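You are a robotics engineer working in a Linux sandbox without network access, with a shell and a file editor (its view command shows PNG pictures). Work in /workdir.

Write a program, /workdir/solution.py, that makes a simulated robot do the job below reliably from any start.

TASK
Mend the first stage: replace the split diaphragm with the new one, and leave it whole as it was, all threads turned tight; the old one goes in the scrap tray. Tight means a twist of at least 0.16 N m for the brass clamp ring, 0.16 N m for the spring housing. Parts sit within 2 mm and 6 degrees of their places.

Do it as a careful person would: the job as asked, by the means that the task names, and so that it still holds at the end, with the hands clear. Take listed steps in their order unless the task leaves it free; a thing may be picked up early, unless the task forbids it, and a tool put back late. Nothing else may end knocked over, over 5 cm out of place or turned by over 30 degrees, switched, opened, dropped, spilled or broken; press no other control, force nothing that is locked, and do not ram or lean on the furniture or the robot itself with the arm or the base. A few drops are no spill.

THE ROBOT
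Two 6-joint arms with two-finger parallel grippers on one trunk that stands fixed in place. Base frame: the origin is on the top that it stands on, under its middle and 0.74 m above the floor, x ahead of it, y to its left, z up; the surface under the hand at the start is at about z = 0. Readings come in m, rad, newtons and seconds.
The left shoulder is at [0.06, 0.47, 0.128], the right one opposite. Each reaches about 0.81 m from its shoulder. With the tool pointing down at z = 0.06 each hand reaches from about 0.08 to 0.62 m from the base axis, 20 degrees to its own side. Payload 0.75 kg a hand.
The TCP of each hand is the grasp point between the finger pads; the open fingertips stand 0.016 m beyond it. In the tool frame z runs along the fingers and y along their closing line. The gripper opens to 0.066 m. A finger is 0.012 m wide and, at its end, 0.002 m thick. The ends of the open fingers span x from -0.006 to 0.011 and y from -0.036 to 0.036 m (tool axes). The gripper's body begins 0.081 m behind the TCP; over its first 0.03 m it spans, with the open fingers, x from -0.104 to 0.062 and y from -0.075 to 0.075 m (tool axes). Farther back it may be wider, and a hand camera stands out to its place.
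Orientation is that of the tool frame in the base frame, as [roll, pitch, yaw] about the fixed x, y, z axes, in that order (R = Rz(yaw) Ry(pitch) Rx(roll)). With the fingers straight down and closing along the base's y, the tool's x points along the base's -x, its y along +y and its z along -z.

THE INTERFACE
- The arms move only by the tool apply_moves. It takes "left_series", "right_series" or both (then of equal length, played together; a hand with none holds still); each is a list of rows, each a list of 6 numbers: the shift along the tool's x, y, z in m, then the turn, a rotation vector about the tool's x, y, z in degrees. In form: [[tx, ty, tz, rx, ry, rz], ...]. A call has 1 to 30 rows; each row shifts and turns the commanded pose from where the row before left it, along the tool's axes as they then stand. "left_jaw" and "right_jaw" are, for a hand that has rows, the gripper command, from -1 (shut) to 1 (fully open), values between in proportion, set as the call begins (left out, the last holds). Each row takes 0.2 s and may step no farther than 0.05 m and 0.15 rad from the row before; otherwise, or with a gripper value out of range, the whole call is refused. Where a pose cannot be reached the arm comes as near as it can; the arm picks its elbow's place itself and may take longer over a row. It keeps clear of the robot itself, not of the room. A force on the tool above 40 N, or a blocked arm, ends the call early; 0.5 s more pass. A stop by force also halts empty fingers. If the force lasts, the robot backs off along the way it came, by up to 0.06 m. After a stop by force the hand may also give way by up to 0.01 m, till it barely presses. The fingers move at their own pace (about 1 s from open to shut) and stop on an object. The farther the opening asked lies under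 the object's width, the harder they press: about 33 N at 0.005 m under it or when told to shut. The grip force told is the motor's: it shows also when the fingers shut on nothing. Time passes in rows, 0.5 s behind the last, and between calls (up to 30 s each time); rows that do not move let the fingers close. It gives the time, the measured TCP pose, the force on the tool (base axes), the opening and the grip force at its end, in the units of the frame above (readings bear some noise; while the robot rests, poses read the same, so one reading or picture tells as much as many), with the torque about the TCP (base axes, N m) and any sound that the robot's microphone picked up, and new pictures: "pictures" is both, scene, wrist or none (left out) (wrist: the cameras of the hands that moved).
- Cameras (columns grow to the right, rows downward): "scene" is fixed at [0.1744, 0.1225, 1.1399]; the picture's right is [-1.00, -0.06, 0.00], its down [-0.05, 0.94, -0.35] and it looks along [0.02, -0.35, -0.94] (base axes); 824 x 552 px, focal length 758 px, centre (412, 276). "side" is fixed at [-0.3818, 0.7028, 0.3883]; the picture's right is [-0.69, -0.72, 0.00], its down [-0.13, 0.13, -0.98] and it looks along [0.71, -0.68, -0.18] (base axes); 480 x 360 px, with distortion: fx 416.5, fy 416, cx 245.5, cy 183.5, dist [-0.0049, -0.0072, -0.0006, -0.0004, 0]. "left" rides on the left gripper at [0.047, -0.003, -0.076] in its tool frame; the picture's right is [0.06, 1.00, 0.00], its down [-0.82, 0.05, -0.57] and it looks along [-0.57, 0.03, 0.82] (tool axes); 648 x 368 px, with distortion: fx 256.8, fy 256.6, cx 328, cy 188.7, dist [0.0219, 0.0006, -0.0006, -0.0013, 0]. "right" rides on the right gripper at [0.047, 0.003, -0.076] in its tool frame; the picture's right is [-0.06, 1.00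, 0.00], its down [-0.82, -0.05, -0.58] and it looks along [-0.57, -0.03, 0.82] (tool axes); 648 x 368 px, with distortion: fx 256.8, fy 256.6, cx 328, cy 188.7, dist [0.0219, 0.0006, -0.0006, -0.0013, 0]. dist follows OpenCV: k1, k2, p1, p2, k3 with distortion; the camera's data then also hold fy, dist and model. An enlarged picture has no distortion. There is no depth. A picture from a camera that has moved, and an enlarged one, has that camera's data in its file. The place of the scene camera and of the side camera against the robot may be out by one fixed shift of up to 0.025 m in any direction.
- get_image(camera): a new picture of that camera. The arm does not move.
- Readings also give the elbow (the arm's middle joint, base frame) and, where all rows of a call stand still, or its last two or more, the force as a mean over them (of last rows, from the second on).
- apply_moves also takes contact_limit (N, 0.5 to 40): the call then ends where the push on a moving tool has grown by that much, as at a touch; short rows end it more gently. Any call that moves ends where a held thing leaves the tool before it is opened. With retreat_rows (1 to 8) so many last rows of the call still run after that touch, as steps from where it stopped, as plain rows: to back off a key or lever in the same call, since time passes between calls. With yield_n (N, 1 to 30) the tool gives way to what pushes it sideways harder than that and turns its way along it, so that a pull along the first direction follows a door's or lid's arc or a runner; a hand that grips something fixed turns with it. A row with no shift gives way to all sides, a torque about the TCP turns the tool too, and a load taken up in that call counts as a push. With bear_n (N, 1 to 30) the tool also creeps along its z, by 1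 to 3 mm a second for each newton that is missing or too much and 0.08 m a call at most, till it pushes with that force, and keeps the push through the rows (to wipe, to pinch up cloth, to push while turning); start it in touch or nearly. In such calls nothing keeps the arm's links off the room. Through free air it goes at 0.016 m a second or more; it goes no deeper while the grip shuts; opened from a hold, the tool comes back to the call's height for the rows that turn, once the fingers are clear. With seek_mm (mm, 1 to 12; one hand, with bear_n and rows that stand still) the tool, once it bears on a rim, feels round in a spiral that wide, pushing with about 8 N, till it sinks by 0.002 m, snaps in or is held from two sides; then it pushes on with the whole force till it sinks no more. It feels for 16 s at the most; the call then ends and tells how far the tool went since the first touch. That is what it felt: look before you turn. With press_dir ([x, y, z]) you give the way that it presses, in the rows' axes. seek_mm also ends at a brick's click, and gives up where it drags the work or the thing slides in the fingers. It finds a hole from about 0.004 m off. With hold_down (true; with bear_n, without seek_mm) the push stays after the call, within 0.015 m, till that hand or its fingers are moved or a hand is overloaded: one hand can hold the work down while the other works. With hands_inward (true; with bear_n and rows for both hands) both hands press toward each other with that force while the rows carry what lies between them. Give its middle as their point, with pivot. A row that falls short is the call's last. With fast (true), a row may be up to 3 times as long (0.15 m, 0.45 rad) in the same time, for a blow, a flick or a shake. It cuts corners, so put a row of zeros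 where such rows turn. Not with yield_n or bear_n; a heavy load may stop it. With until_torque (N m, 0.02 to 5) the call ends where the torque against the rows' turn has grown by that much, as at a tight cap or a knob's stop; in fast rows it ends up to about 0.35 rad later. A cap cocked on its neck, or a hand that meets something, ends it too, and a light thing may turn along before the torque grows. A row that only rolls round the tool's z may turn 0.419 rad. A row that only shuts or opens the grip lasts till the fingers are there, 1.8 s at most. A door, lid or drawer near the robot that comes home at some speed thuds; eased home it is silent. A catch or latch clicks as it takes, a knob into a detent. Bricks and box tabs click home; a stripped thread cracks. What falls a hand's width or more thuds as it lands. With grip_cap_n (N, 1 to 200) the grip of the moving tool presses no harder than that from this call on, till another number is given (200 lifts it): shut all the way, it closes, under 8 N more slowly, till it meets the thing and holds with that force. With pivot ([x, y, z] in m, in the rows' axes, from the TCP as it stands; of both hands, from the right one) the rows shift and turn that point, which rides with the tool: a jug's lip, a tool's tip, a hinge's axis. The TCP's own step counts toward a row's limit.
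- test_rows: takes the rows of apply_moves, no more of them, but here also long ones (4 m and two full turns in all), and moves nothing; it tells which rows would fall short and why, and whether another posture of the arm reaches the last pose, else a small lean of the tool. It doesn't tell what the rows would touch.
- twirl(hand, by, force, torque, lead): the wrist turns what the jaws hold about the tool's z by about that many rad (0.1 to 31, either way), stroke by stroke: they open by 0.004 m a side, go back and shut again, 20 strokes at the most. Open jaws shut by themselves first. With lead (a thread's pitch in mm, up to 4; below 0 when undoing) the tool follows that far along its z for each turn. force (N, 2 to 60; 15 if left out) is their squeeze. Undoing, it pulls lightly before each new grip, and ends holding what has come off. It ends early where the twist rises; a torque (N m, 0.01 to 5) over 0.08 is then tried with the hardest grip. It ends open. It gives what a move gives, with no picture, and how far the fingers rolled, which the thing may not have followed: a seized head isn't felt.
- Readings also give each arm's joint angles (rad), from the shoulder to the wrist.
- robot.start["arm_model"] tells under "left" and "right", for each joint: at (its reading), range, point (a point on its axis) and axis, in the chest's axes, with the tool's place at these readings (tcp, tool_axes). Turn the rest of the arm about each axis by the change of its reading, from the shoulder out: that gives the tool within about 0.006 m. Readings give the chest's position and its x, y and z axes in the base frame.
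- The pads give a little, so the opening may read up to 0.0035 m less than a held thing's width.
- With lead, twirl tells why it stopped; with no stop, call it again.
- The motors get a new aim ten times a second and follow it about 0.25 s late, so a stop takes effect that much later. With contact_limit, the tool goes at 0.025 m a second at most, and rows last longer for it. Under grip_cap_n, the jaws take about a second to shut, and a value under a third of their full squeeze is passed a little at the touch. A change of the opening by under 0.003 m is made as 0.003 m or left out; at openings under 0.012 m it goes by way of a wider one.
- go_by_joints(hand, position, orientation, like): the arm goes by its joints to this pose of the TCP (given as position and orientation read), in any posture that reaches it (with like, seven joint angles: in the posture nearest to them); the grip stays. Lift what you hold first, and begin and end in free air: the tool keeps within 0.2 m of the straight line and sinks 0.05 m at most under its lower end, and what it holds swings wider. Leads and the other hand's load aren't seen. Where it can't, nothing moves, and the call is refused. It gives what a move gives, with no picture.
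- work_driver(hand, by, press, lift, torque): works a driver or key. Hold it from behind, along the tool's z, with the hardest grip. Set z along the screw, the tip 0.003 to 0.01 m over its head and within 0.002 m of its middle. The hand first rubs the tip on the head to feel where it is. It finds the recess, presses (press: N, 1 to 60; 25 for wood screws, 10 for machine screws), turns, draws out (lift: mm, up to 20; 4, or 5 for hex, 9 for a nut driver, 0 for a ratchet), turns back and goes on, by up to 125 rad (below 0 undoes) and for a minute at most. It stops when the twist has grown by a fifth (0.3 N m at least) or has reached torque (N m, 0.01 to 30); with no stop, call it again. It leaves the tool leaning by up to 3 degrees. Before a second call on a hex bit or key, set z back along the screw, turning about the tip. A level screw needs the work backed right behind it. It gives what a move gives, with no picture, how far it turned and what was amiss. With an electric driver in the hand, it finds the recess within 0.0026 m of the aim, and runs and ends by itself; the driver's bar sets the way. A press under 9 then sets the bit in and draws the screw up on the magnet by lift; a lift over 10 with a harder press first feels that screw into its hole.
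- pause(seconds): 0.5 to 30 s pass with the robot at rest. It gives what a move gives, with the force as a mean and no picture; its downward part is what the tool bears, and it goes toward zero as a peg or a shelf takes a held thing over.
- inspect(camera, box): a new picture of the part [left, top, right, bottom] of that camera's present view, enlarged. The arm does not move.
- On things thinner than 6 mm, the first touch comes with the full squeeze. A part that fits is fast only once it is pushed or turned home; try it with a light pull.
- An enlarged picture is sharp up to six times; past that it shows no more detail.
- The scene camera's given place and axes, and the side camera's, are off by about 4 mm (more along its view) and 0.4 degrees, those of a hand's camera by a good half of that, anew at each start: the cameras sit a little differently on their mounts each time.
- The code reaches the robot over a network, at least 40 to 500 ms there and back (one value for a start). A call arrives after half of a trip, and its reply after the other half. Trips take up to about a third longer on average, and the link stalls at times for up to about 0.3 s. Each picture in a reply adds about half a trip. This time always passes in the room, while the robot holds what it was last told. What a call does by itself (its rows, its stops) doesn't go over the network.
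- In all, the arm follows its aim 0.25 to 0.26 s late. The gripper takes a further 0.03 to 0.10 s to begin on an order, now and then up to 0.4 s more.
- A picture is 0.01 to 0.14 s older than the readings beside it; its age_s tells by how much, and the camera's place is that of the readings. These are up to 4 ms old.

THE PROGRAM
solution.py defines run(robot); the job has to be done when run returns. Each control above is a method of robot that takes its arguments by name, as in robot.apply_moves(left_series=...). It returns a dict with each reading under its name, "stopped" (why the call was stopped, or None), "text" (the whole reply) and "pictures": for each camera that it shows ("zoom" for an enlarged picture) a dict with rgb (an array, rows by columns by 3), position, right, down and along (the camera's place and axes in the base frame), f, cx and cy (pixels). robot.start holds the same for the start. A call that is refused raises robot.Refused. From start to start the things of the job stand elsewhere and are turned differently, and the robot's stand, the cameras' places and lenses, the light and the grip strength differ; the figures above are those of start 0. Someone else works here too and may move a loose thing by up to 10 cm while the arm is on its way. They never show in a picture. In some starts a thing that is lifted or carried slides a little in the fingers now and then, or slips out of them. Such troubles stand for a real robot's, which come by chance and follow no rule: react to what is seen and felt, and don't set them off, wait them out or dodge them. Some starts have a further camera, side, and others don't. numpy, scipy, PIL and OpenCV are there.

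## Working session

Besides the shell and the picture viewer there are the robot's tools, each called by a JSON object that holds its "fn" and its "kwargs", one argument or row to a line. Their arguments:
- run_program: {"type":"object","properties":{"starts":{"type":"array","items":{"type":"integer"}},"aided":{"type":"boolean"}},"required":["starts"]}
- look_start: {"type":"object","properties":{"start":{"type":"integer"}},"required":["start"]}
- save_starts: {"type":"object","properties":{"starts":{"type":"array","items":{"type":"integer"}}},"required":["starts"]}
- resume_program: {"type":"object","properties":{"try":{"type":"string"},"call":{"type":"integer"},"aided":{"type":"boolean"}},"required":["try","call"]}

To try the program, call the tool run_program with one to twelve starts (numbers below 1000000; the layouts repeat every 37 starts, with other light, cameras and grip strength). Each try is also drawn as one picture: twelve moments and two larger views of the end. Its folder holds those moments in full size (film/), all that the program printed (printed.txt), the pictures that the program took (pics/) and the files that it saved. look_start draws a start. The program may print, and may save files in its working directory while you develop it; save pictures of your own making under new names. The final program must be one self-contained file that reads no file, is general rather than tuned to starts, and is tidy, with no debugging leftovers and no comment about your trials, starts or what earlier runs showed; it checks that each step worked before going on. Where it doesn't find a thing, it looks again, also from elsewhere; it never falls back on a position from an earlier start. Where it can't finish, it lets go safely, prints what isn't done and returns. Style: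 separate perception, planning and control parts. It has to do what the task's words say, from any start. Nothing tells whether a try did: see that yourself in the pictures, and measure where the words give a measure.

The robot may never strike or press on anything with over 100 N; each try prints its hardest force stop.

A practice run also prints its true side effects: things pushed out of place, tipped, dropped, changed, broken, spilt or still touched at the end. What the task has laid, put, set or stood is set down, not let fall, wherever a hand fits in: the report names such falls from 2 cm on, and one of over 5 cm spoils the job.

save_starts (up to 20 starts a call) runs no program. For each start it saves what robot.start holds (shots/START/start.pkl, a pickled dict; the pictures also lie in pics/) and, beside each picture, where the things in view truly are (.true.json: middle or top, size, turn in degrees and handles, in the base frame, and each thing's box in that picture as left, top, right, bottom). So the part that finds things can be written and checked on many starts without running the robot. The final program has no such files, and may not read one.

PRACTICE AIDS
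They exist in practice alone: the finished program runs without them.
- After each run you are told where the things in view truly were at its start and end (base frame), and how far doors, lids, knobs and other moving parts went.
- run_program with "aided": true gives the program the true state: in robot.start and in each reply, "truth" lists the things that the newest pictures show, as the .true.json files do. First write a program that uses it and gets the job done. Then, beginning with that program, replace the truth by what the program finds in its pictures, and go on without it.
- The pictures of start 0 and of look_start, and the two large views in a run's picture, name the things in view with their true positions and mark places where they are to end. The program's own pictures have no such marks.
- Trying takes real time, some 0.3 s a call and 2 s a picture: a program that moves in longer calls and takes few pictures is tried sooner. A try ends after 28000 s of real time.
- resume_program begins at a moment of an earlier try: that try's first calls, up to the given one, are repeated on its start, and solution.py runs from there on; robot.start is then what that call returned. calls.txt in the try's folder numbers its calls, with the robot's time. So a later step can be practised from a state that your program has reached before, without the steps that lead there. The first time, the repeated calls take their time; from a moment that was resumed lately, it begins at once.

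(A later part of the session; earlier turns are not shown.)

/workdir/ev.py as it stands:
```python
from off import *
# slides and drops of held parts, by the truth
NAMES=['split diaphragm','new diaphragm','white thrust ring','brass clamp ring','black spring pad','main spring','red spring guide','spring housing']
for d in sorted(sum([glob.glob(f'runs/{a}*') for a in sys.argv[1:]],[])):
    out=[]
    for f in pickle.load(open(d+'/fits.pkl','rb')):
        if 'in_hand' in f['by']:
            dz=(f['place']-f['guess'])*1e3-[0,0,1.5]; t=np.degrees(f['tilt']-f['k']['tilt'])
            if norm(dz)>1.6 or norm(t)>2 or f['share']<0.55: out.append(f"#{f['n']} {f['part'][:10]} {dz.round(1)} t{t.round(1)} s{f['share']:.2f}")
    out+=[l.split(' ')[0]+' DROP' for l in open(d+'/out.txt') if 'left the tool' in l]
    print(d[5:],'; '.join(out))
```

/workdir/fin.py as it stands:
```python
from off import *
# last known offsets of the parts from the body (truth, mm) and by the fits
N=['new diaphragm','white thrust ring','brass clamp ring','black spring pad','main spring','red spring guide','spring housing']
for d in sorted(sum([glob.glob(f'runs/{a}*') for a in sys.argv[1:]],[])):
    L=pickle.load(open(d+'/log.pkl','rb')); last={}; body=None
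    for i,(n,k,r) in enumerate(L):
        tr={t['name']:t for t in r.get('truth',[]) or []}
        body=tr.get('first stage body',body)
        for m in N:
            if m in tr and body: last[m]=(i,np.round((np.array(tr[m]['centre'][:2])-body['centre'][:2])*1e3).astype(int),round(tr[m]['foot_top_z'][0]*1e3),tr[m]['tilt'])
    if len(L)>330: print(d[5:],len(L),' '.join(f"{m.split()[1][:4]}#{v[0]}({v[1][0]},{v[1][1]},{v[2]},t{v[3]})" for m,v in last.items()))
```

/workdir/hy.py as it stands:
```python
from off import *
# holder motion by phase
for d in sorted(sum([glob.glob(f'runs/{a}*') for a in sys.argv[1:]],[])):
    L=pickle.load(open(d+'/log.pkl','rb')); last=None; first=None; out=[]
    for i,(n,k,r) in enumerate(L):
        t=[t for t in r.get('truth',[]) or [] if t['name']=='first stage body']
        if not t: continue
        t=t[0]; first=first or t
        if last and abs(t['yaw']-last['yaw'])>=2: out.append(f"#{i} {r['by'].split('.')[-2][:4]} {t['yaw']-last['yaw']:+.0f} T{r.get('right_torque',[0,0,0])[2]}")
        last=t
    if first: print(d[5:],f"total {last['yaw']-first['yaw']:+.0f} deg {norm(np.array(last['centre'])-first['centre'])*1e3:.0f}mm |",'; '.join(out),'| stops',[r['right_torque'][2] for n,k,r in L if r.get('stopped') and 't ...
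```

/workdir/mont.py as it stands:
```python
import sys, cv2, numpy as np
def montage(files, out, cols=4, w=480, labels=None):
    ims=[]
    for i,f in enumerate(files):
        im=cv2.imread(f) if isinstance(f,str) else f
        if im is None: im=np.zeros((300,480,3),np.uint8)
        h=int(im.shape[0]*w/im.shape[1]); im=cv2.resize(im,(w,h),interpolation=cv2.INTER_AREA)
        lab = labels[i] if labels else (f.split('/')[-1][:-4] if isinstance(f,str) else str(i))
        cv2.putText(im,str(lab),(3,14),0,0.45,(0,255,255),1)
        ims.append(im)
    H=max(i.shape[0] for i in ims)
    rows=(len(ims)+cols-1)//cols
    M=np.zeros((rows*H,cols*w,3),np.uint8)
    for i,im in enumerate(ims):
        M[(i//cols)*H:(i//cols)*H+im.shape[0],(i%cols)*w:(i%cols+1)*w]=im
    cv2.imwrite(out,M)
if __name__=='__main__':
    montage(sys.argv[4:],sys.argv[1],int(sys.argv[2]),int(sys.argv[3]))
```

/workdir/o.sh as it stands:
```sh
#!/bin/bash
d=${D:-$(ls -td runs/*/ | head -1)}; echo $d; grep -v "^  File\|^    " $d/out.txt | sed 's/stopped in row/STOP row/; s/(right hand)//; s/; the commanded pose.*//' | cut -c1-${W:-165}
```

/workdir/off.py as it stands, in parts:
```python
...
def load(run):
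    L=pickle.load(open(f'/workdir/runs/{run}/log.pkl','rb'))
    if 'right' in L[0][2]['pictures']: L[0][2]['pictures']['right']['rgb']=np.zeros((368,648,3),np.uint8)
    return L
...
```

```bash
cd /workdir; grep -n "Trying to\|GAVE UP\|ALL DONE\|Traceback\|!!" runs/027_start*/out.txt | cut -c1-220; python3 fin.py 027; python3 hy.py 027 | cut -c1-200; python3 ev.py 027 | cut -c1-200
```

```text
runs/027_start10/out.txt:297:Trying to fit the clamp ring: the arm stopped: stopped in row 2 (right hand): the force on the tool passed its limit at 40 N (the readings are from after the stop); the commanded pose is now 
runs/027_start10/out.txt:314:Trying to fit the clamp ring: it had slid in the fingers.
runs/027_start10/out.txt:467:Trying to fit the spring housing: it slipped out of the fingers.
runs/027_start10/out.txt:472:Trying to fit the spring housing: the robot refused a call: row 2 steps farther than a row can; nothing moved.
runs/027_start10/out.txt:510:Trying to fit the spring housing: it is nowhere to be found standing within reach.
runs/027_start10/out.txt:548:Trying to fit the spring housing: it is nowhere to be found standing within reach.
runs/027_start10/out.txt:553:GAVE UP fit the spring housing
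runs/027_start11/out.txt:481:ALL DONE
runs/027_start12/out.txt:311:Trying to fit the clamp ring: it had slid in the fingers.
runs/027_start12/out.txt:528:ALL DONE
runs/027_start4/out.txt:488:ALL DONE
runs/027_start6/out.txt:494:ALL DONE
runs/027_start7/out.txt:476:ALL DONE
027_start10 545 diap#544(1,1,85,t0) hous#544(-223,226,-12,t105) thru#534(1,0,88,t0) clam#544(0,0,82,t0) spri#534(1,1,94,t0) spri#544(1,1,102,t0) spri#544(1,1,124,t0)
027_start11 481 diap#480(0,0,85,t0) hous#480(0,0,72,t0) thru#417(0,0,88,t0) clam#438(0,0,82,t0) spri#404(1,0,94,t0) spri#404(1,0,102,t0) spri#404(1,0,124,t0)
027_start12 527 diap#526(1,1,85,t0) hous#526(0,0,72,t0) thru#482(1,0,88,t0) clam#482(0,0,82,t0) spri#482(1,0,94,t0) spri#482(0,0,102,t0) spri#450(0,0,124,t0)
027_start4 488 diap#487(0,0,85,t0) hous#487(0,0,72,t0) thru#408(0,0,88,t0) clam#447(0,0,82,t0) spri#408(0,1,94,t0) spri#408(1,1,101,t0) spri#408(1,1,124,t0)
027_start6 494 diap#493(-1,-1,85,t0) hous#493(0,0,72,t0) thru#406(0,0,88,t0) clam#444(0,0,82,t0) spri#444(0,0,94,t0) spri#444(0,-1,102,t0) spri#406(1,0,124,t1)
027_start7 477 diap#476(0,0,85,t0) hous#476(0,0,72,t0) thru#434(0,1,88,t0) clam#434(0,0,82,t0) spri#434(0,1,94,t0) spri#407(-1,1,102,t0) spri#407(-1,1,124,t0)
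027_start10 total +0 deg 1mm |  | stops [-0.38] loosen [-0.28, -0.25]
027_start11 total +0 deg 1mm |  | stops [-0.3, -0.22] loosen [-0.26, -0.25]
027_start12 total +1 deg 4mm |  | stops [-0.32, -0.29] loosen [-0.38, -0.33]
027_start4 total +4 deg 7mm | #41 unsc +2 T-0.08 | stops [-0.18, -0.3] loosen [-0.32, -0.26]
027_start6 total -1 deg 6mm |  | stops [-0.16, -0.23] loosen [-0.19, -0.26]
027_start7 total -3 deg 7mm |  | stops [-0.29, -0.22] loosen [-0.26, -0.25]
027_start10 #56 spring hou [ 0.4  0.4 -3.1] t[-0.3 -0.8] s0.74; #77 spring wit [-0.4 -0.3 -2.5] t[-0.6  0.4] s0.77; #98 spring pad [ 0.3  0.6 -2.3] t[-0.2 -0.7] s0.71; #141 clamp ring [-0.3 -0.3 -2.7]
027_start11 #56 spring hou [ 0.4  0.3 -2.9] t[ 0.5 -0.5] s0.84; #77 spring wit [-0.1 -0.5 -2.1] t[-0.5  0.7] s0.75; #98 spring pad [ 0.   0.5 -2.2] t[0. 0.] s0.79; #150 clamp ring [ 0.2 -0.1 -2.3] t[-
027_start12 #58 spring hou [ 0.5  0.1 -3.1] t[-0.4  0. ] s0.86; #81 spring wit [ 0.3 -0.3 -2.6] t[-0.9  0.3] s0.74; #102 spring pad [ 0.2 -0.  -2.6] t[ 0.4 -0.1] s0.69; #144 clamp ring [ 0.8  0.3 -3.1
027_start4 #58 spring hou [ 0.7  1.2 -3.2] t[-0.1  0.2] s0.79; #81 spring wit [ 0.3  0.2 -2.3] t[-0.5  0.4] s0.77; #103 spring pad [ 0.3 -0.2 -2.1] t[ 0.1 -0.7] s0.82; #145 clamp ring [ 0.4  0.  -3. ]
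027_start6 #69 spring hou [ 0.5  0.1 -3.2] t[0.1 0.2] s0.85; #91 spring wit [ 0.2 -0.9 -3. ] t[-0.5  0.5] s0.77; #115 spring pad [ 0.4  0.6 -3.5] t[0.5 0.8] s0.68; #157 clamp ring [-0.1 -0.6 -2.4] t[-
027_start7 #58 spring hou [-0.1  0.  -3. ] t[-0.3 -0.5] s0.86; #79 spring wit [-0.4 -0.1 -2. ] t[-0.3  0.4] s0.77; #100 spring pad [-0.4 -0.5 -3.3] t[-0.1  0.3] s0.77; #143 clamp ring [-0.6 -0.6 -2.1]
```

```bash
cd /workdir && D=runs/027_start10 W=200 ./o.sh | sed -n '280,325p'
```

```text
#275 put_on.pick.lift t=406 p=[ 180.2 -119.5   12.8] tilt=[ 1.  -0.2] j6=-0.06 F=[0, 0, -7] Tz=-0.02 w=37.6 
#276 lower_in.go_over.travel t=407 p=[ 178.1 -118.3  117.1] tilt=[0. 0.] j6=-0.05 F=[0, 1, -6] Tz=0.0 w=37.6 
#277 lower_in.go_over.travel t=410 p=[ 282.7 -312.1  122.1] tilt=[ 0.7 -0.6] j6=-0.07 F=[8, 5, -1] Tz=-0.01 w=37.6 
  #278 holder [ 283.5 -311.4] 1.456 n=60
  #279 fit lower_in.sight_in_hand.sight clamp ring d=[-0.4 -0.5 -0.5] at [ 281.6 -312.3  122.5] tilt=[-0.1  0.6] share=0.74 | brass [278, -309, 122] y171 t0 ; first [279, -309, 0] y-96 t0
#280 lower_in.approach.step t=414 p=[ 284.4 -311.2  107.4] tilt=[ 1.4 -1.6] j6=-0.07 F=[-1, 0, 4] Tz=0.01 w=37.6 
#281 lower_in.approach.step t=415 p=[ 283.2 -310.7  101.9] tilt=[ 1.4 -1.5] j6=-0.07 F=[0, 0, 5] Tz=0.07 w=37.6 
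#282 lower_in.approach.step t=416 p=[ 284.1 -312.1   98.9] tilt=[ 1.1 -1.1] j6=-0.07 F=[-5, -3, 0] Tz=0.01 w=37.6 
#283 lower_in.approach.step t=418 p=[ 284.  -310.7   97.6] tilt=[ 1.  -0.9] j6=-0.07 F=[-7, -5, 0] Tz=0.04 w=37.6 
#284 lower_in.approach.step t=419 p=[ 283.9 -311.4   97.3] tilt=[ 1.  -0.9] j6=-0.07 F=[4, 3, 2] Tz=0.01 w=37.6 
#285 lower_in.press.step t=420 p=[ 284.1 -311.1   95.7] tilt=[ 1.1 -1.1] j6=-0.07 F=[4, 2, 3] Tz=-0.04 w=37.6 
#286 lower_in.press.step t=421 p=[ 283.  -311.9   93.3] tilt=[ 1.1 -1. ] j6=-0.07 F=[3, 3, 2] Tz=0.02 w=37.6 
#287 lower_in.press.step t=423 p=[ 284.2 -311.1   91.9] tilt=[ 1. -1.] j6=-0.07 F=[-6, -3, -1] Tz=0.0 w=37.6 
#288 lower_in.press.step t=424 p=[ 284.5 -310.8   90.9] tilt=[ 1.2 -1.2] j6=-0.07 F=[6, 3, 9] Tz=0.03 w=37.6 
#289 lower_in.press.step t=425 p=[ 284.7 -310.9   90. ] tilt=[ 1.3 -1.3] j6=-0.07 F=[6, 4, 10] Tz=-0.01 w=37.6 
#290 lower_in.press.step t=426 p=[ 284.9 -310.7   89.5] tilt=[ 1.5 -1.7] j6=-0.07 F=[9, 3, 12] Tz=0.01 w=37.6 
#291 lower_in.press.step t=428 p=[ 283.7 -311.7   87.2] tilt=[ 1.4 -1.7] j6=-0.07 F=[-2, 0, 0] Tz=-0.03 w=37.6 stops so far: 1, the hardest at 40 N | STOP row 2 : the force on the tool passed its limi
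#292 lower_in.press.step t=429 p=[ 283.6 -311.7   87.2] tilt=[ 1.5 -1.6] j6=-0.07 F=[-1, 1, -2] Tz=0.01 w=37.6 stops so far: 1, the hardest at 40 N
Trying to fit the clamp ring: the arm stopped: STOP row 2 : the force on the tool passed its limit at 40 N (the readings are from after the stop)
== mark 292 trouble stage 9
#293 recover.rise.relax t=430 p=[ 283.6 -311.7   87.3] tilt=[ 1.7 -1.4] j6=-0.09 F=[-3, -4, -7] Tz=0.02 w=37.6 stops so far: 1, the hardest at 40 N
#294 recover.rise.lift t=431 p=[ 282.9 -307.8  130.2] tilt=[ 2.3 -1.1] j6=-0.09 F=[2, 0, -7] Tz=0.02 w=37.6 stops so far: 1, the hardest at 40 N
#295 lower_in.go_over.travel t=432 p=[ 282.6 -311.2  117.3] tilt=[0.  0.2] j6=-0.07 F=[1, 1, 4] Tz=0.01 w=37.6 stops so far: 1, the hardest at 40 N
  #296 holder [ 284.2 -311. ] 1.456 n=59
  #297 fit lower_in.sight_in_hand.sight clamp ring d=[-0.1 -0.  -1.4] at [ 282.7 -310.8  116.8] tilt=[-2.2  2.6] share=0.78 | brass [279, -307, 115] y171 t2 ; first [280, -308, 0] y-96 t0
#298 set_down.go_over.travel t=437 p=[ 179.4 -121.3   25. ] tilt=[-0.6 -0.3] j6=-0.04 F=[0, 1, 4] Tz=-0.01 w=37.6 stops so far: 1, the hardest at 40 N
  #299 fit set_down.sight_in_hand.sight clamp ring d=[-0.4  0.2 -2.6] at [ 179.  -121.1   23.8] tilt=[-3.3  0.5] share=0.75 | brass [174, -118, 20] y-154 t3 ; first [280, -308, 0] y-96 t0
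#300 park.set_down.travel t=439 p=[ 182.4 -120.7    5.8] tilt=[ 2.5 -1.2] j6=-0.06 F=[1, 1, 4] Tz=0.07 w=37.6 stops so far: 1, the hardest at 40 N
#301 set_down.press.step t=440 p=[ 182.8 -120.9    3.8] tilt=[ 2.6 -1.2] j6=-0.06 F=[0, 1, 4] Tz=0.04 w=37.6 stops so far: 1, the hardest at 40 N
#302 set_down.press.step t=441 p=[ 182.7 -120.5    2.8] tilt=[ 2.7 -1.2] j6=-0.06 F=[2, -1, 11] Tz=0.05 w=37.6 stops so far: 1, the hardest at 40 N
#303 set_down.let_go.relax t=442 p=[ 182.7 -120.4    2.8] tilt=[ 2.7 -1.2] j6=-0.06 F=[1, -1, 3] Tz=0.06 w=37.6 stops so far: 1, the hardest at 40 N
#304 set_down.let_go.set_jaws t=444 p=[ 182.8 -120.     2.8] tilt=[ 2.8 -1.2] j6=-0.06 F=[0, 0, 1] Tz=0.02 w=51.7 stops so far: 1, the hardest at 40 N
#305 set_down.let_go.lift t=445 tips=[ 182.7 -118.2   29.9] tilt=[ 2.7 -1.1] j6=-0.06 F=[0, 1, -6] Tz=0.07 w=51.7 stops so far: 1, the hardest at 40 N
#306 set_down.let_go.set_jaws t=446 tips=[ 182.6 -118.    30.3] tilt=[ 2.8 -1.1] j6=-0.06 F=[0, 0, -6] Tz=0.04 w=65.7 stops so far: 1, the hardest at 40 N
  #307 fit park.set_down.sight clamp ring d=[-0.2  0.6 -1.1] at [ 182.5 -119.9    1.7] tilt=[-0.1 -0. ] share=0.86 | brass [178, -118, 0] y-153 t0 ; first [280, -308, 0] y-96 t0
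Trying to fit the clamp ring: it had slid in the fingers.
== mark 307 trouble stage 9
#308 recover.recover.relax t=447 tips=[ 182.5 -117.4   30.8] tilt=[ 2.9 -1. ] j6=-0.06 F=[1, 2, 0] Tz=0.06 w=65.7 stops so far: 1, the hardest at 40 N
#309 recover.rise.relax t=448 tips=[ 182.4 -117.4   30.9] tilt=[ 2.9 -1. ] j6=-0.06 F=[0, 0, -2] Tz=0.01 w=65.7 stops so far: 1, the hardest at 40 N
#310 recover.rise.lift t=451 tips=[ 180.4 -116.5  133.9] tilt=[ 3.2 -0.6] j6=-0.07 F=[0, 1, -6] Tz=0.01 w=65.7 stops so far: 1, the hardest at 40 N
#312 hover.go_over.travel t=453 tips=[ 184.8 -121.1   32.9] tilt=[ 0.2 -0.5] j6=-0.05 F=[1, 2, 5] Tz=-0.01 w=65.7 stops so far: 1, the hardest at 40 N
  #313 fit pick.locate.sight clamp ring d=[-0.2  0.4 -0.9] at [ 182.5 -120.1    1.9] tilt=[-0.2 -0.1] share=0.82 | brass [178, -118, 0] y-153 t0 ; first [280, -308, 0] y-96 t0
#314 pick.grip.travel t=454 tips=[ 181.4 -119.1   11.8] tilt=[-0.1  0.3] j6=-0.06 F=[0, 1, 5] Tz=0.05 w=51.7 stops so far: 1, the hardest at 40 N
#315 grip.approach.step t=456 tips=[ 184.4 -119.5    7.5] tilt=[-0.1  0.3] j6=-0.07 F=[0, 2, 4] Tz=0.02 w=51.7 stops so far: 1, the hardest at 40 N
#316 grip.approach.step t=457 tips=[ 182.8 -118.7    4.9] tilt=[-0.1  0.3] j6=-0.06 F=[1, 2, 4] Tz=0.08 w=51.7 stops so far: 1, the hardest at 40 N
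#317 pick.grip.relax t=459 tips=[ 182.6 -118.9    4.5] tilt=[-0.1  0.3] j6=-0.06 F=[0, 4, -1] Tz=0.02 w=37.6 stops so far: 1, the hardest at 40 N
```

```bash
cd /workdir && D=runs/027_start10 W=200 ./o.sh | sed -n '452,530p'
```

```text
  #444 fit pick.locate.sight spring housi d=[-0.4 -0.5  0. ] at [222.4 -60.6   2.8] tilt=[ 0.1 -0.1] share=0.93 | spring [217, -58, 0] y177 t0 ; first [278, -309, 0] y-96 t0
#445 pick.grip.travel t=656 tips=[225.7 -61.1  23.3] tilt=[-0.2 -0.1] j6=-0.07 F=[1, 2, 4] Tz=-0.03 w=61.9 stops so far: 1, the hardest at 40 N
#446 grip.approach.step t=658 tips=[222.2 -60.1  19.3] tilt=[-0.4 -0. ] j6=-0.06 F=[-1, -3, 3] Tz=0.06 w=61.9 stops so far: 1, the hardest at 40 N
#447 grip.approach.step t=659 tips=[222.1 -59.1  16.5] tilt=[-0.4 -0. ] j6=-0.06 F=[-1, -2, 4] Tz=0.03 w=61.9 stops so far: 1, the hardest at 40 N
#448 grip.approach.step t=660 tips=[223.4 -59.8  16.1] tilt=[-0.5 -0. ] j6=-0.06 F=[1, 3, 2] Tz=0.01 w=61.9 stops so far: 1, the hardest at 40 N
#449 grip.approach.step t=662 tips=[222.4 -59.8  15.6] tilt=[-0.5  0. ] j6=-0.06 F=[2, 2, 2] Tz=0.02 w=61.9 stops so far: 1, the hardest at 40 N
#450 grip.approach.step t=663 tips=[222.3 -59.7  15.3] tilt=[-0.5  0. ] j6=-0.06 F=[0, 2, 4] Tz=0.06 w=61.9 stops so far: 1, the hardest at 40 N
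#451 pick.grip.travel t=664 tips=[222.7 -60.3  21. ] tilt=[-0.4  0.2] j6=-0.06 F=[0, 0, -5] Tz=0.0 w=61.9 stops so far: 1, the hardest at 40 N
#452 grip.approach.step t=665 tips=[223.4 -59.5  21.4] tilt=[-0.   0.1] j6=-0.06 F=[4, 8, -2] Tz=0.01 w=61.9 stops so far: 1, the hardest at 40 N
#453 grip.approach.step t=667 tips=[222.2 -60.4  16.9] tilt=[ 0.3 -0.1] j6=-0.06 F=[5, 9, -1] Tz=0.07 w=61.9 stops so far: 1, the hardest at 40 N
#454 grip.approach.step t=668 tips=[222.  -60.8  16. ] tilt=[ 0.4 -0.1] j6=-0.06 F=[4, 9, -1] Tz=0.06 w=61.9 stops so far: 1, the hardest at 40 N
#455 grip.approach.step t=669 tips=[222.  -60.   15.9] tilt=[ 0.6 -0.2] j6=-0.06 F=[4, 6, -2] Tz=0.07 w=61.9 stops so far: 1, the hardest at 40 N
#456 pick.grip.relax t=671 tips=[222.4 -60.1  16.1] tilt=[ 0.6 -0.2] j6=-0.07 F=[0, -2, 0] Tz=0.01 w=47.9 stops so far: 1, the hardest at 40 N
#457 put_on.pick.lift t=673 p=[222.3 -59.7  14.5] tilt=[0.5 0. ] j6=-0.07 F=[0, 1, -9] Tz=-0.04 w=47.9 stops so far: 1, the hardest at 40 N
#458 lower_in.go_over.travel t=675 p=[220.  -60.2 156.1] tilt=[ 0.1 -0.1] j6=-0.06 F=[3, 6, 4] Tz=-0.01 w=0.0 stops so far: 1, the hardest at 40 N | STOP row 5 : the held thing left the tool
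#459 lower_in.go_over.travel t=676 p=[220.  -60.3 156. ] tilt=[ 0.1 -0.1] j6=-0.06 F=[2, 6, 3] Tz=-0.01 w=0.0 stops so far: 1, the hardest at 40 N
Trying to fit the spring housing: it slipped out of the fingers.
== mark 459 trouble stage 12
#460 recover.recover.relax t=677 tips=[225.1 -59.3 172.1] tilt=[ 0.7 -0.2] j6=-0.05 F=[-1, -2, -4] Tz=0.02 w=14.1 stops so far: 1, the hardest at 40 N
#461 recover.rise.relax t=678 tips=[229.7 -58.9 175.9] tilt=[ 1.4 -0.1] j6=-0.04 F=[-1, -1, -5] Tz=0.04 w=14.1 stops so far: 1, the hardest at 40 N
#462 recover.rise.lift t=679 tips=[230.2 -55.5 193. ] tilt=[2.4 0. ] j6=-0.03 F=[1, 1, -6] Tz=0.0 w=14.1 stops so far: 1, the hardest at 40 N
Trying to fit the spring housing: the robot refused a call: row 2 steps farther than a row can; nothing moved.
== mark 463 trouble stage 12
#464 recover.recover.relax t=681 tips=[230.8 -55.8 193.8] tilt=[2.6 0.1] j6=-0.03 F=[2, 7, 4] Tz=-0.02 w=28.1 stops so far: 1, the hardest at 40 N
#465 recover.rise.relax t=682 tips=[231.5 -56.1 193.8] tilt=[2.5 0.1] j6=-0.03 F=[2, 3, 1] Tz=0.01 w=28.1 stops so far: 1, the hardest at 40 N
#466 recover.rise.lift t=683 tips=[232.2 -56.1 203.2] tilt=[2.7 0.1] j6=-0.03 F=[-3, -8, -6] Tz=-0.01 w=28.1 stops so far: 1, the hardest at 40 N
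#468 hover.go_over.travel t=685 tips=[221.2 -58.8  87.6] tilt=[ 0.5 -0. ] j6=-0.06 F=[0, 1, 4] Tz=-0.06 w=66.1 stops so far: 1, the hardest at 40 N
  #469 fit pick.locate.sight spring housi d=[ 0.6  8.  -0.4] at [220.6 -52.3  -0.4] tilt=[0. 0.] share=0.05 | spring [55, -83, -12] y38 t105 ; first [278, -309, 0] y-96 t0
#470 look_round.go_over.travel t=687 tips=[220.4 -59.  159.1] tilt=[-0.4  0.1] j6=-0.05 F=[0, 0, -6] Tz=0.02 w=66.1 stops so far: 1, the hardest at 40 N
#471 look_round.go_over.travel t=690 tips=[ 266.  -101.   248.5] tilt=[ 0.6 15.3] j6=0.95 F=[-7, -10, -6] Tz=-0.12 w=66.1 stops so far: 1, the hardest at 40 N
  #472 standing [[278.0, -96.0, 4.0], [276.0, -162.0, 4.0], [284.0, -188.0, 4.0]]
  #473 fit pick.locate.search spring housi d=[-1.4 -1.2  0. ] at [276.6 -97.2   4. ] tilt=[0.1 0. ] share=0.15 | spring [55, -83, -12] y38 t105 ; first [278, -309, 0] y-96 t0
  #474 fit pick.locate.search spring housi d=[ 0.8 -0.5 -0. ] at [ 276.8 -162.5    4. ] tilt=[-0.1 -0. ] share=0.12 | spring [55, -83, -12] y38 t105 ; first [278, -309, 0] y-96 t0
  #475 fit pick.locate.search spring housi d=[-0.8  0.4 -0. ] at [ 283.2 -187.6    4. ] tilt=[ 0. -0.] share=0.05 | spring [55, -83, -12] y38 t105 ; first [278, -309, 0] y-96 t0
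#476 look_round.go_over.travel t=695 tips=[ 264.5 -100.6  245.5] tilt=[-0.2 22.5] j6=0.96 F=[-10, -11, -8] Tz=-0.09 w=66.1 stops so far: 1, the hardest at 40 N
  #477 standing [[280.0, -96.0, 4.0], [280.0, -162.0, 4.0], [250.0, -216.0, 0.0]]
  #478 fit pick.locate.search spring housi d=[-1.4 -1.1 -0. ] at [278.6 -97.1   4. ] tilt=[-0.   0.1] share=0.13 | spring [55, -83, -12] y38 t105 ; first [278, -309, 0] y-96 t0
  #479 fit pick.locate.search spring housi d=[-0.5  2.   0. ] at [ 279.5 -160.     4. ] tilt=[0. 0.] share=0.13 | spring [55, -83, -12] y38 t105 ; first [278, -309, 0] y-96 t0
  #480 fit pick.locate.search spring housi d=[ 0.1 -1.6  0.1] at [ 250.1 -217.6    0.1] tilt=[-0.1 -0.2] share=0.16 | spring [55, -83, -12] y38 t105 ; first [278, -309, 0] y-96 t0
#481 look_round.go_over.travel t=701 tips=[270.6 -98.3 240.1] tilt=[-0.4 -5.4] j6=1.03 F=[6, 12, 6] Tz=0.02 w=66.1 stops so far: 1, the hardest at 40 N
  #482 standing [[320.0, -164.0, 4.0], [322.0, -96.0, 4.0], [376.0, -224.0, 0.0]]
  #483 fit pick.locate.search spring housi d=[-1.2  0.9 -0.2] at [ 318.8 -163.1    3.8] tilt=[0.1 0.2] share=0.19 | spring [55, -83, -12] y38 t105 ; first [278, -309, 0] y-96 t0
  #484 fit pick.locate.search spring housi d=[-1.1 -1.   0. ] at [320.9 -97.    4. ] tilt=[-0.  -0.1] share=0.15 | spring [55, -83, -12] y38 t105 ; first [278, -309, 0] y-96 t0
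  #485 fit pick.locate.search spring housi d=[-6.6 -6.6  0. ] at [ 369.4 -230.6    0. ] tilt=[0. 0.] share=0.00 | spring [55, -83, -12] y38 t105 ; first [278, -309, 0] y-96 t0
#486 look_round.go_over.travel t=707 tips=[ 265.7 -232.8  246.3] tilt=[ 0.4 15.5] j6=0.70 F=[8, 8, 3] Tz=-0.09 w=66.1 stops so far: 1, the hardest at 40 N
  #487 standing [[278.0, -120.0, 4.0], [286.0, -160.0, 4.0], [276.0, -188.0, 4.0]]
  #488 fit pick.locate.search spring housi d=[1.  3.7 0.1] at [ 279.  -116.6    4.1] tilt=[0.1 0. ] share=0.27 | spring [55, -83, -12] y38 t105 ; first [278, -309, 0] y-96 t0
  #489 fit pick.locate.search spring housi d=[ 6.   6.6 -0.4] at [ 292.  -153.7    3.6] tilt=[-0.2  0.1] share=0.41 | spring [55, -83, -12] y38 t105 ; first [278, -309, 0] y-96 t0
  #490 fit pick.locate.search spring housi d=[-1.6  6.2 -0.1] at [ 274.4 -182.1    3.9] tilt=[-0.  0.] share=0.15 | spring [55, -83, -12] y38 t105 ; first [278, -309, 0] y-96 t0
#491 look_round.go_over.travel t=712 tips=[ 263.6 -229.6  246.8] tilt=[ 0.3 22.6] j6=0.69 F=[-7, -6, -7] Tz=-0.09 w=66.1 stops so far: 1, the hardest at 40 N
  #492 standing [[280.0, -186.0, 4.0], [286.0, -158.0, 4.0], [266.0, -138.0, 0.0]]
  #493 fit pick.locate.search spring housi d=[-2.8  4.4 -0.2] at [ 277.2 -181.9    3.8] tilt=[ 0. -0.] share=0.15 | spring [55, -83, -12] y38 t105 ; first [278, -309, 0] y-96 t0
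  #494 fit pick.locate.search spring housi d=[ 5.5  3.6 -0.3] at [ 291.5 -154.7    3.7] tilt=[0. 0.] share=0.24 | spring [55, -83, -12] y38 t105 ; first [278, -309, 0] y-96 t0
  #495 fit pick.locate.search spring housi d=[4.9 6.6 0. ] at [ 270.9 -131.7    0. ] tilt=[0. 0.] share=0.00 | spring [55, -83, -12] y38 t105 ; first [278, -309, 0] y-96 t0
#496 look_round.go_over.travel t=718 tips=[ 271.1 -228.8  243.2] tilt=[ 0.  -5.6] j6=0.84 F=[8, 7, 5] Tz=-0.02 w=66.1 stops so far: 1, the hardest at 40 N
  #497 standing [[282.0, -156.0, 4.0], [392.0, -140.0, 0.0], [358.0, -326.0, 0.0]]
  #498 fit pick.locate.search spring housi d=[ 4.2  2.4 -0.3] at [ 286.2 -153.9    3.7] tilt=[-0.1  0.1] share=0.32 | spring [55, -83, -12] y38 t105 ; first [278, -309, 0] y-96 t0
  #499 fit pick.locate.search spring housi d=[2.3 3.4 0.2] at [ 394.3 -136.9    0.2] tilt=[ 0.2 -0.2] share=0.19 | spring [55, -83, -12] y38 t105 ; first [278, -309, 0] y-96 t0
  #500 fit pick.locate.search spring housi d=[ 0.3  0.3 -0.1] at [ 358.3 -326.    -0.1] tilt=[-0.1  0.2] share=0.14 | spring [55, -83, -12] y38 t105 ; first [278, -309, 0] y-96 t0
Trying to fit the spring housing: it is nowhere to be found standing within reach.
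== mark 500 trouble stage 12
#501 recover.recover.relax t=723 tips=[ 271.1 -228.9  243.2] tilt=[ 0.  -5.8] j6=0.85 F=[0, 0, -3] Tz=0.03 w=66.1 stops so far: 1, the hardest at 40 N
#502 recover.rise.relax t=724 tips=[ 271.1 -229.   243.2] tilt=[ 0.  -5.8] j6=0.85 F=[0, -1, -4] Tz=0.02 w=66.1 stops so far: 1, the hardest at 40 N
#503 recover.rise.lift t=725 tips=[ 271.  -229.6  254.6] tilt=[ 0.1 -5.9] j6=0.85 F=[-4, -6, -7] Tz=0.01 w=66.1 stops so far: 1, the hardest at 40 N
#505 hover.go_over.travel t=729 tips=[219.6 -58.7  80.7] tilt=[-0.3 -0.4] j6=-0.05 F=[1, 1, 5] Tz=0.0 w=66.1 stops so far: 1, the hardest at 40 N
  #506 fit pick.locate.sight spring housi d=[-0.9  6.4 -0. ] at [219.1 -53.9  -0. ] tilt=[-0. -0.] share=0.03 | spring [55, -83, -12] y38 t105 ; first [278, -309, 0] y-96 t0
#507 look_round.go_over.travel t=731 tips=[220.6 -58.7 160.6] tilt=[-0.6  0. ] j6=-0.06 F=[0, 0, -5] Tz=0.0 w=66.1 stops so far: 1, the hardest at 40 N
#508 look_round.go_over.travel t=734 tips=[ 265.2 -102.   248.7] tilt=[ 0.7 15.1] j6=0.95 F=[-9, -10, -8] Tz=-0.14 w=66.1 stops so far: 1, the hardest at 40 N
  #509 standing [[278.0, -96.0, 4.0], [276.0, -162.0, 4.0], [284.0, -188.0, 4.0]]
  #510 fit pick.locate.search spring housi d=[-1.  -1.8 -0.3] at [277.  -97.8   3.7] tilt=[-0.1  0. ] share=0.15 | spring [55, -83, -12] y38 t105 ; first [278, -309, 0] y-96 t0
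  #511 fit pick.locate.search spring housi d=[ 1.4 -1.3 -0.1] at [ 277.4 -163.3    3.9] tilt=[ 0.1 -0.1] share=0.11 | spring [55, -83, -12] y38 t105 ; first [278, -309, 0] y-96 t0
  #512 fit pick.locate.search spring housi d=[ 1.7 -0.1  0. ] at [ 285.7 -188.1    4. ] tilt=[-0.  0.] share=0.05 | spring [55, -83, -12] y38 t105 ; first [278, -309, 0] y-96 t0
#513 look_round.go_over.travel t=739 tips=[264.8 -99.4 245.7] tilt=[-0.2 23. ] j6=0.97 F=[-8, -9, -7] Tz=-0.11 w=66.1 stops so far: 1, the hardest at 40 N
  #514 standing [[280.0, -96.0, 4.0], [280.0, -162.0, 4.0], [250.0, -216.0, 0.0]]
  #515 fit pick.locate.search spring housi d=[-1.1 -1.3  0.1] at [278.9 -97.3   4.1] tilt=[ 0. -0.] share=0.13 | spring [55, -83, -12] y38 t105 ; first [278, -309, 0] y-96 t0
  #516 fit pick.locate.search spring housi d=[-0.6  2.  -0.1] at [ 279.4 -160.     3.9] tilt=[-0.   0.3] share=0.13 | spring [55, -83, -12] y38 t105 ; first [278, -309, 0] y-96 t0
  #517 fit pick.locate.search spring housi d=[-0.6 -5.7  0. ] at [ 249.4 -221.7    0. ] tilt=[-0.1 -0. ] share=0.16 | spring [55, -83, -12] y38 t105 ; first [278, -309, 0] y-96 t0
#518 look_round.go_over.travel t=745 tips=[270.6 -99.1 240. ] tilt=[-0.4 -5.4] j6=1.02 F=[7, 12, 5] Tz=0.0 w=66.1 stops so far: 1, the hardest at 40 N
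  #519 standing [[378.0, -224.0, 0.0], [364.0, -194.0, 0.0], [322.0, -96.0, 4.0]]
```

```bash
cd /workdir && ls -d runs/02[0-7]_* | tr '\n' ' '; echo; grep -l "held thing left" runs/0*/out.txt
```

```text
runs/020_start0 runs/021_start0 runs/021_start1 runs/021_start2 runs/021_start3 runs/021_start4 runs/021_start5 runs/022_start10 runs/022_start11 runs/022_start12 runs/022_start13 runs/022_start14 runs/022_start15 runs/022_start2 runs/022_start4 runs/022_start6 runs/022_start7 runs/022_start8 runs/022_start9 runs/023_start0 runs/023_start9 runs/024_start0 runs/024_start1 runs/024_start2 runs/024_start3 runs/024_start5 runs/024_start6 runs/024_start7 runs/024_start8 runs/025_start5 runs/026_start5 runs/027_start10 runs/027_start11 runs/027_start12 runs/027_start4 runs/027_start6 runs/027_start7 
runs/007_start0/out.txt
runs/010_start0/out.txt
runs/015_start2/out.txt
runs/016_start2/out.txt
runs/018_start2/out.txt
runs/022_start13/out.txt
runs/027_start10/out.txt
```

View /workdir/runs/027_start10/film.png

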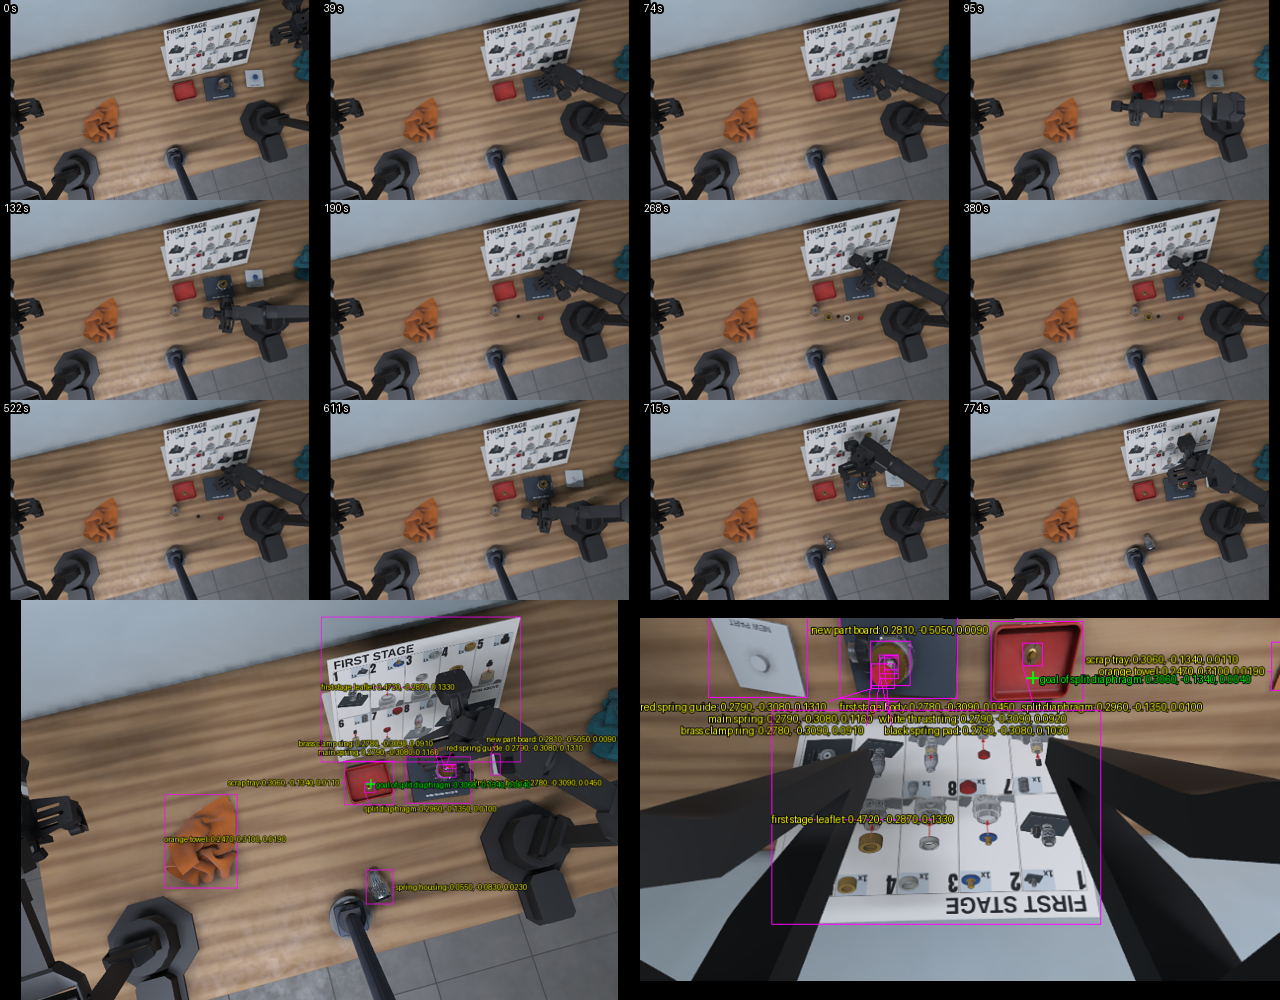

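```bash
cd /workdir && for r in 015_start2 016_start2 018_start2 022_start13; do echo "-- $r"; grep -B2 -A1 "held thing left" runs/$r/out.txt | cut -c1-190 | head -8; done; tail -3 runs/022_start10/out.txt | cut -c1-150; python3 - <<'E'
from off import *
for run in ['027_start10','022_start13']:
    L=load(run)
    for i,(n,k,d) in enumerate(L):
        if 'held thing left' in d.get('text',''):
            for j in (i-1,i,i+1):
                print(run,j,len(L[j][1].get('right_series',[])),[round(r[2]*1e3,1) for r in L[j][1].get('right_series',[])],L[j][2]['time_s'],L[j][2]['right_grasp_force'],L[j][2]['right_gripper_width'])
            print(L[i][2]['text'][:900])
E
```

```text
-- 015_start2
#47 pull t=67 p=[ 279.8 -312.    81.1] tilt=[-0.6  1.9] j6=-2.87 F=[-5, -4, -24] Tz=0.08 w=47.5 g=33  
#48 lift t=68 p=[ 278.9 -312.3   82.9] tilt=[-1.   1.5] j6=-2.86 F=[10, 7, -27] Tz=-0.03 w=47.5 g=33  
#49 lift t=70 p=[ 281.  -312.7  136.8] tilt=[ 0.9 -1.8] j6=-2.86 F=[0, 1, 5] Tz=-0.04 w=0.0 g=26 stopped in row 5 (right hand): the held thing left the tool; the commanded pose is now the me
  #50 truth spring [271, -313, 76] yaw 24 tilt 0 ; first [271, -313, 0] yaw -82 tilt 0
-- 016_start2
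#67 at spring housing True [ 282.56  -312.375   79.571] t=109 p=[ 282.8 -311.7   79.9] tilt=[ 0.8 -0.8] j6=2.87 F=[3, 0, 5] Tz=0.01 w=60.5 g=0  
#68 shut t=111 p=[ 282.1 -311.8   79.3] tilt=[ 0.8 -0.8] j6=2.87 F=[4, 4, -1] Tz=0.01 w=48.3 g=33  
#69 undo t=114 p=[ 284.  -328.8   81.2] tilt=[-1.3 -0.7] j6=-0.41 F=[-6, -10, 0] Tz=-0.06 w=0.0 g=25 stopped in row 10 (right hand): the held thing left the tool; the commanded pose is now t
  #70 truth spring [294, -295, 78] yaw -98 tilt 0 ; first [293, -295, 0] yaw -74 tilt 0
-- 018_start2
roll 112.3 [0.2756, -0.3157, 0.1092] [2.4, 2.1, 0.2] [-0.02, 0.06, -0.69] 0.0477 31.4 2.203 None [([0.275, -0.31, 0.045], -82.0, 0), ([0.275, -0.31, 0.114], -67.0, 0)]
roll 114.0 [0.2655, -0.3079, 0.1095] [-10.5, 10.2, 7.7] [-0.24, 0.03, -0.19] 0.0416 32.6 1.447 None [([0.276, -0.314, 0.045], -77.0, 0), ([0.276, -0.314, 0.114], -63.0, 0)]
roll 115.6 [0.27, -0.3178, 0.1127] [-6.3, -3.9, 1.6] [0.28, -0.51, -0.1] 0.0 26.1 0.756 stopped in row 2 (right hand): the held thing left the tool; the commanded pose is now the measured on
-- 022_start13
#406 put_on.pick.lift t=570 p=[ 159.3 -101.     7.5] tilt=[-1.2  0.7] j6=0.04 F=[1, 1, -8] Tz=0.06 w=47.6 
#407 insert.go_over.travel t=571 p=[ 156.1 -104.3  157.9] tilt=[ 0.1 -0.1] j6=0.05 F=[0, 0, -7] Tz=-0.03 w=49.0 
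#408 insert.go_over.travel t=572 p=[ 156.  -104.4  162. ] tilt=[ 0.6 -0.3] j6=0.11 F=[0, 0, 0] Tz=-0.04 w=0.0 heard: thud | stopped in row 1 (right hand): the held thing left the tool; the c
#409 insert.go_over.travel t=573 p=[ 156.  -104.4  162. ] tilt=[ 0.6 -0.3] j6=0.11 F=[1, -1, 1] Tz=-0.02 w=0.0 
TypeError: unsupported operand type(s) for +: 'NoneType' and 'float'
== mark 197 failed stage 7
[{'name': 'new diaphragm', 'centre': [0.285, -0.506, 0.023], 'size': [0.026, 0.026, 0.013], 'yaw': -102.0, 'tilt': 0, 'foot_top_z': [0.017, 0.03]}, {'
027_start10 457 5 [-12.2, -3.1, -3.1, -3.1, 0.0] 672.8 32.7 0.0479
027_start10 458 5 [-18.2, -36.3, -36.2, -36.0, -18.0] 675.0 25.2 0.0
027_start10 459 1 [0.0] 676.0 26.0 0.0
time_s: 675.0
left_position: [0.3, 0.4706, 0.3266]
left_orientation: [-3.14, -0.007, -3.141]
left_contact_force: [0.4, -0.5, 0.3]
left_torque: [-0.04, 0.02, -0.03]
left_gripper_width: 0.0661
left_grasp_force: 0.1
left_joint angles: [-0.005, -0.335, 0.0, 1.583, 0.002, 1.902, -0.005]
left_elbow: [0.0169, 0.4699, 0.4311]
right_position: [0.2145, -0.062, 0.1859]
right_orientation: [3.119, -0.016, -1.885]
right_contact_force: [2.7, 6.1, 4.2]
right_torque: [-0.29, 0.03, -0.01]
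right_gripper_width: 0.0
right_grasp_force: 25.2
right_joint angles: [1.199, 0.281, 0.0, 1.339, 0.021, 1.541, -0.059]
right_elbow: [0.111, -0.3391, 0.3999]
right joints allow a turn about the tool's z of: [2.967, -2.967]
chest position: [0.0001, 0.0, 0.128]
chest axes: [[1.0, 0.0, 0.0], [0.0, 1.0, 0.0], [0.0, 0.0, 1.0]]
stops so far: 1, the hardest at 40 N
stopped in row 5 (right hand): the held thing left the tool; the 
022_start13 407 5 [-18.7, -37.6, -37.5, -37.5, -18.7] 571.3 0.3 0.049
022_start13 408 14 [0.0, 0.0, 0.0, 4.3, -1.3, -1.6, -1.9, -2.1, -2.2, -2.6, -2.9, -1.6, 0.0, 0.0] 572.5 22.6 0.0
022_start13 409 1 [0.0] 573.3 23.5 0.0
time_s: 572.5
left_position: [0.3965, 0.4705, 0.2896]
left_orientation: [3.14, -0.01, -3.141]
left_contact_force: [0.4, 0.3, 1.5]
left_torque: [-0.03, -0.01, -0.02]
left_gripper_width: 0.0661
left_grasp_force: 0.1
left_joint angles: [0.0, -0.051, 0.0, 1.424, -0.002, 1.78, -0.002]
left_elbow: [0.1039, 0.4699, 0.4309]
right_position: [0.1377, -0.1113, 0.1917]
right_orientation: [3.07, -0.047, -1.946]
right_contact_force: [0.3, -0.3, -0.1]
right_torque: [0.01, 0.08, -0.04]
right_gripper_width: 0.0
right_grasp_force: 22.6
right_joint angles: [1.316, 0.056, 0.0, 1.625, 0.077, 1.499, 0.115]
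right_elbow: [0.0791, -0.396, 0.4239]
right joints allow a turn about the tool's z of: [2.793, -3.142]
chest position: [0.0, 0.0001, 0.1279]
chest axes: [[1.0, 0.0, 0.0], [0.0, 1.0, 0.0], [0.0, 0.0, 1.0]]
heard: thud
stopped in row 1 (right hand): the held thing left the tool; the commanded pose is now the 
```

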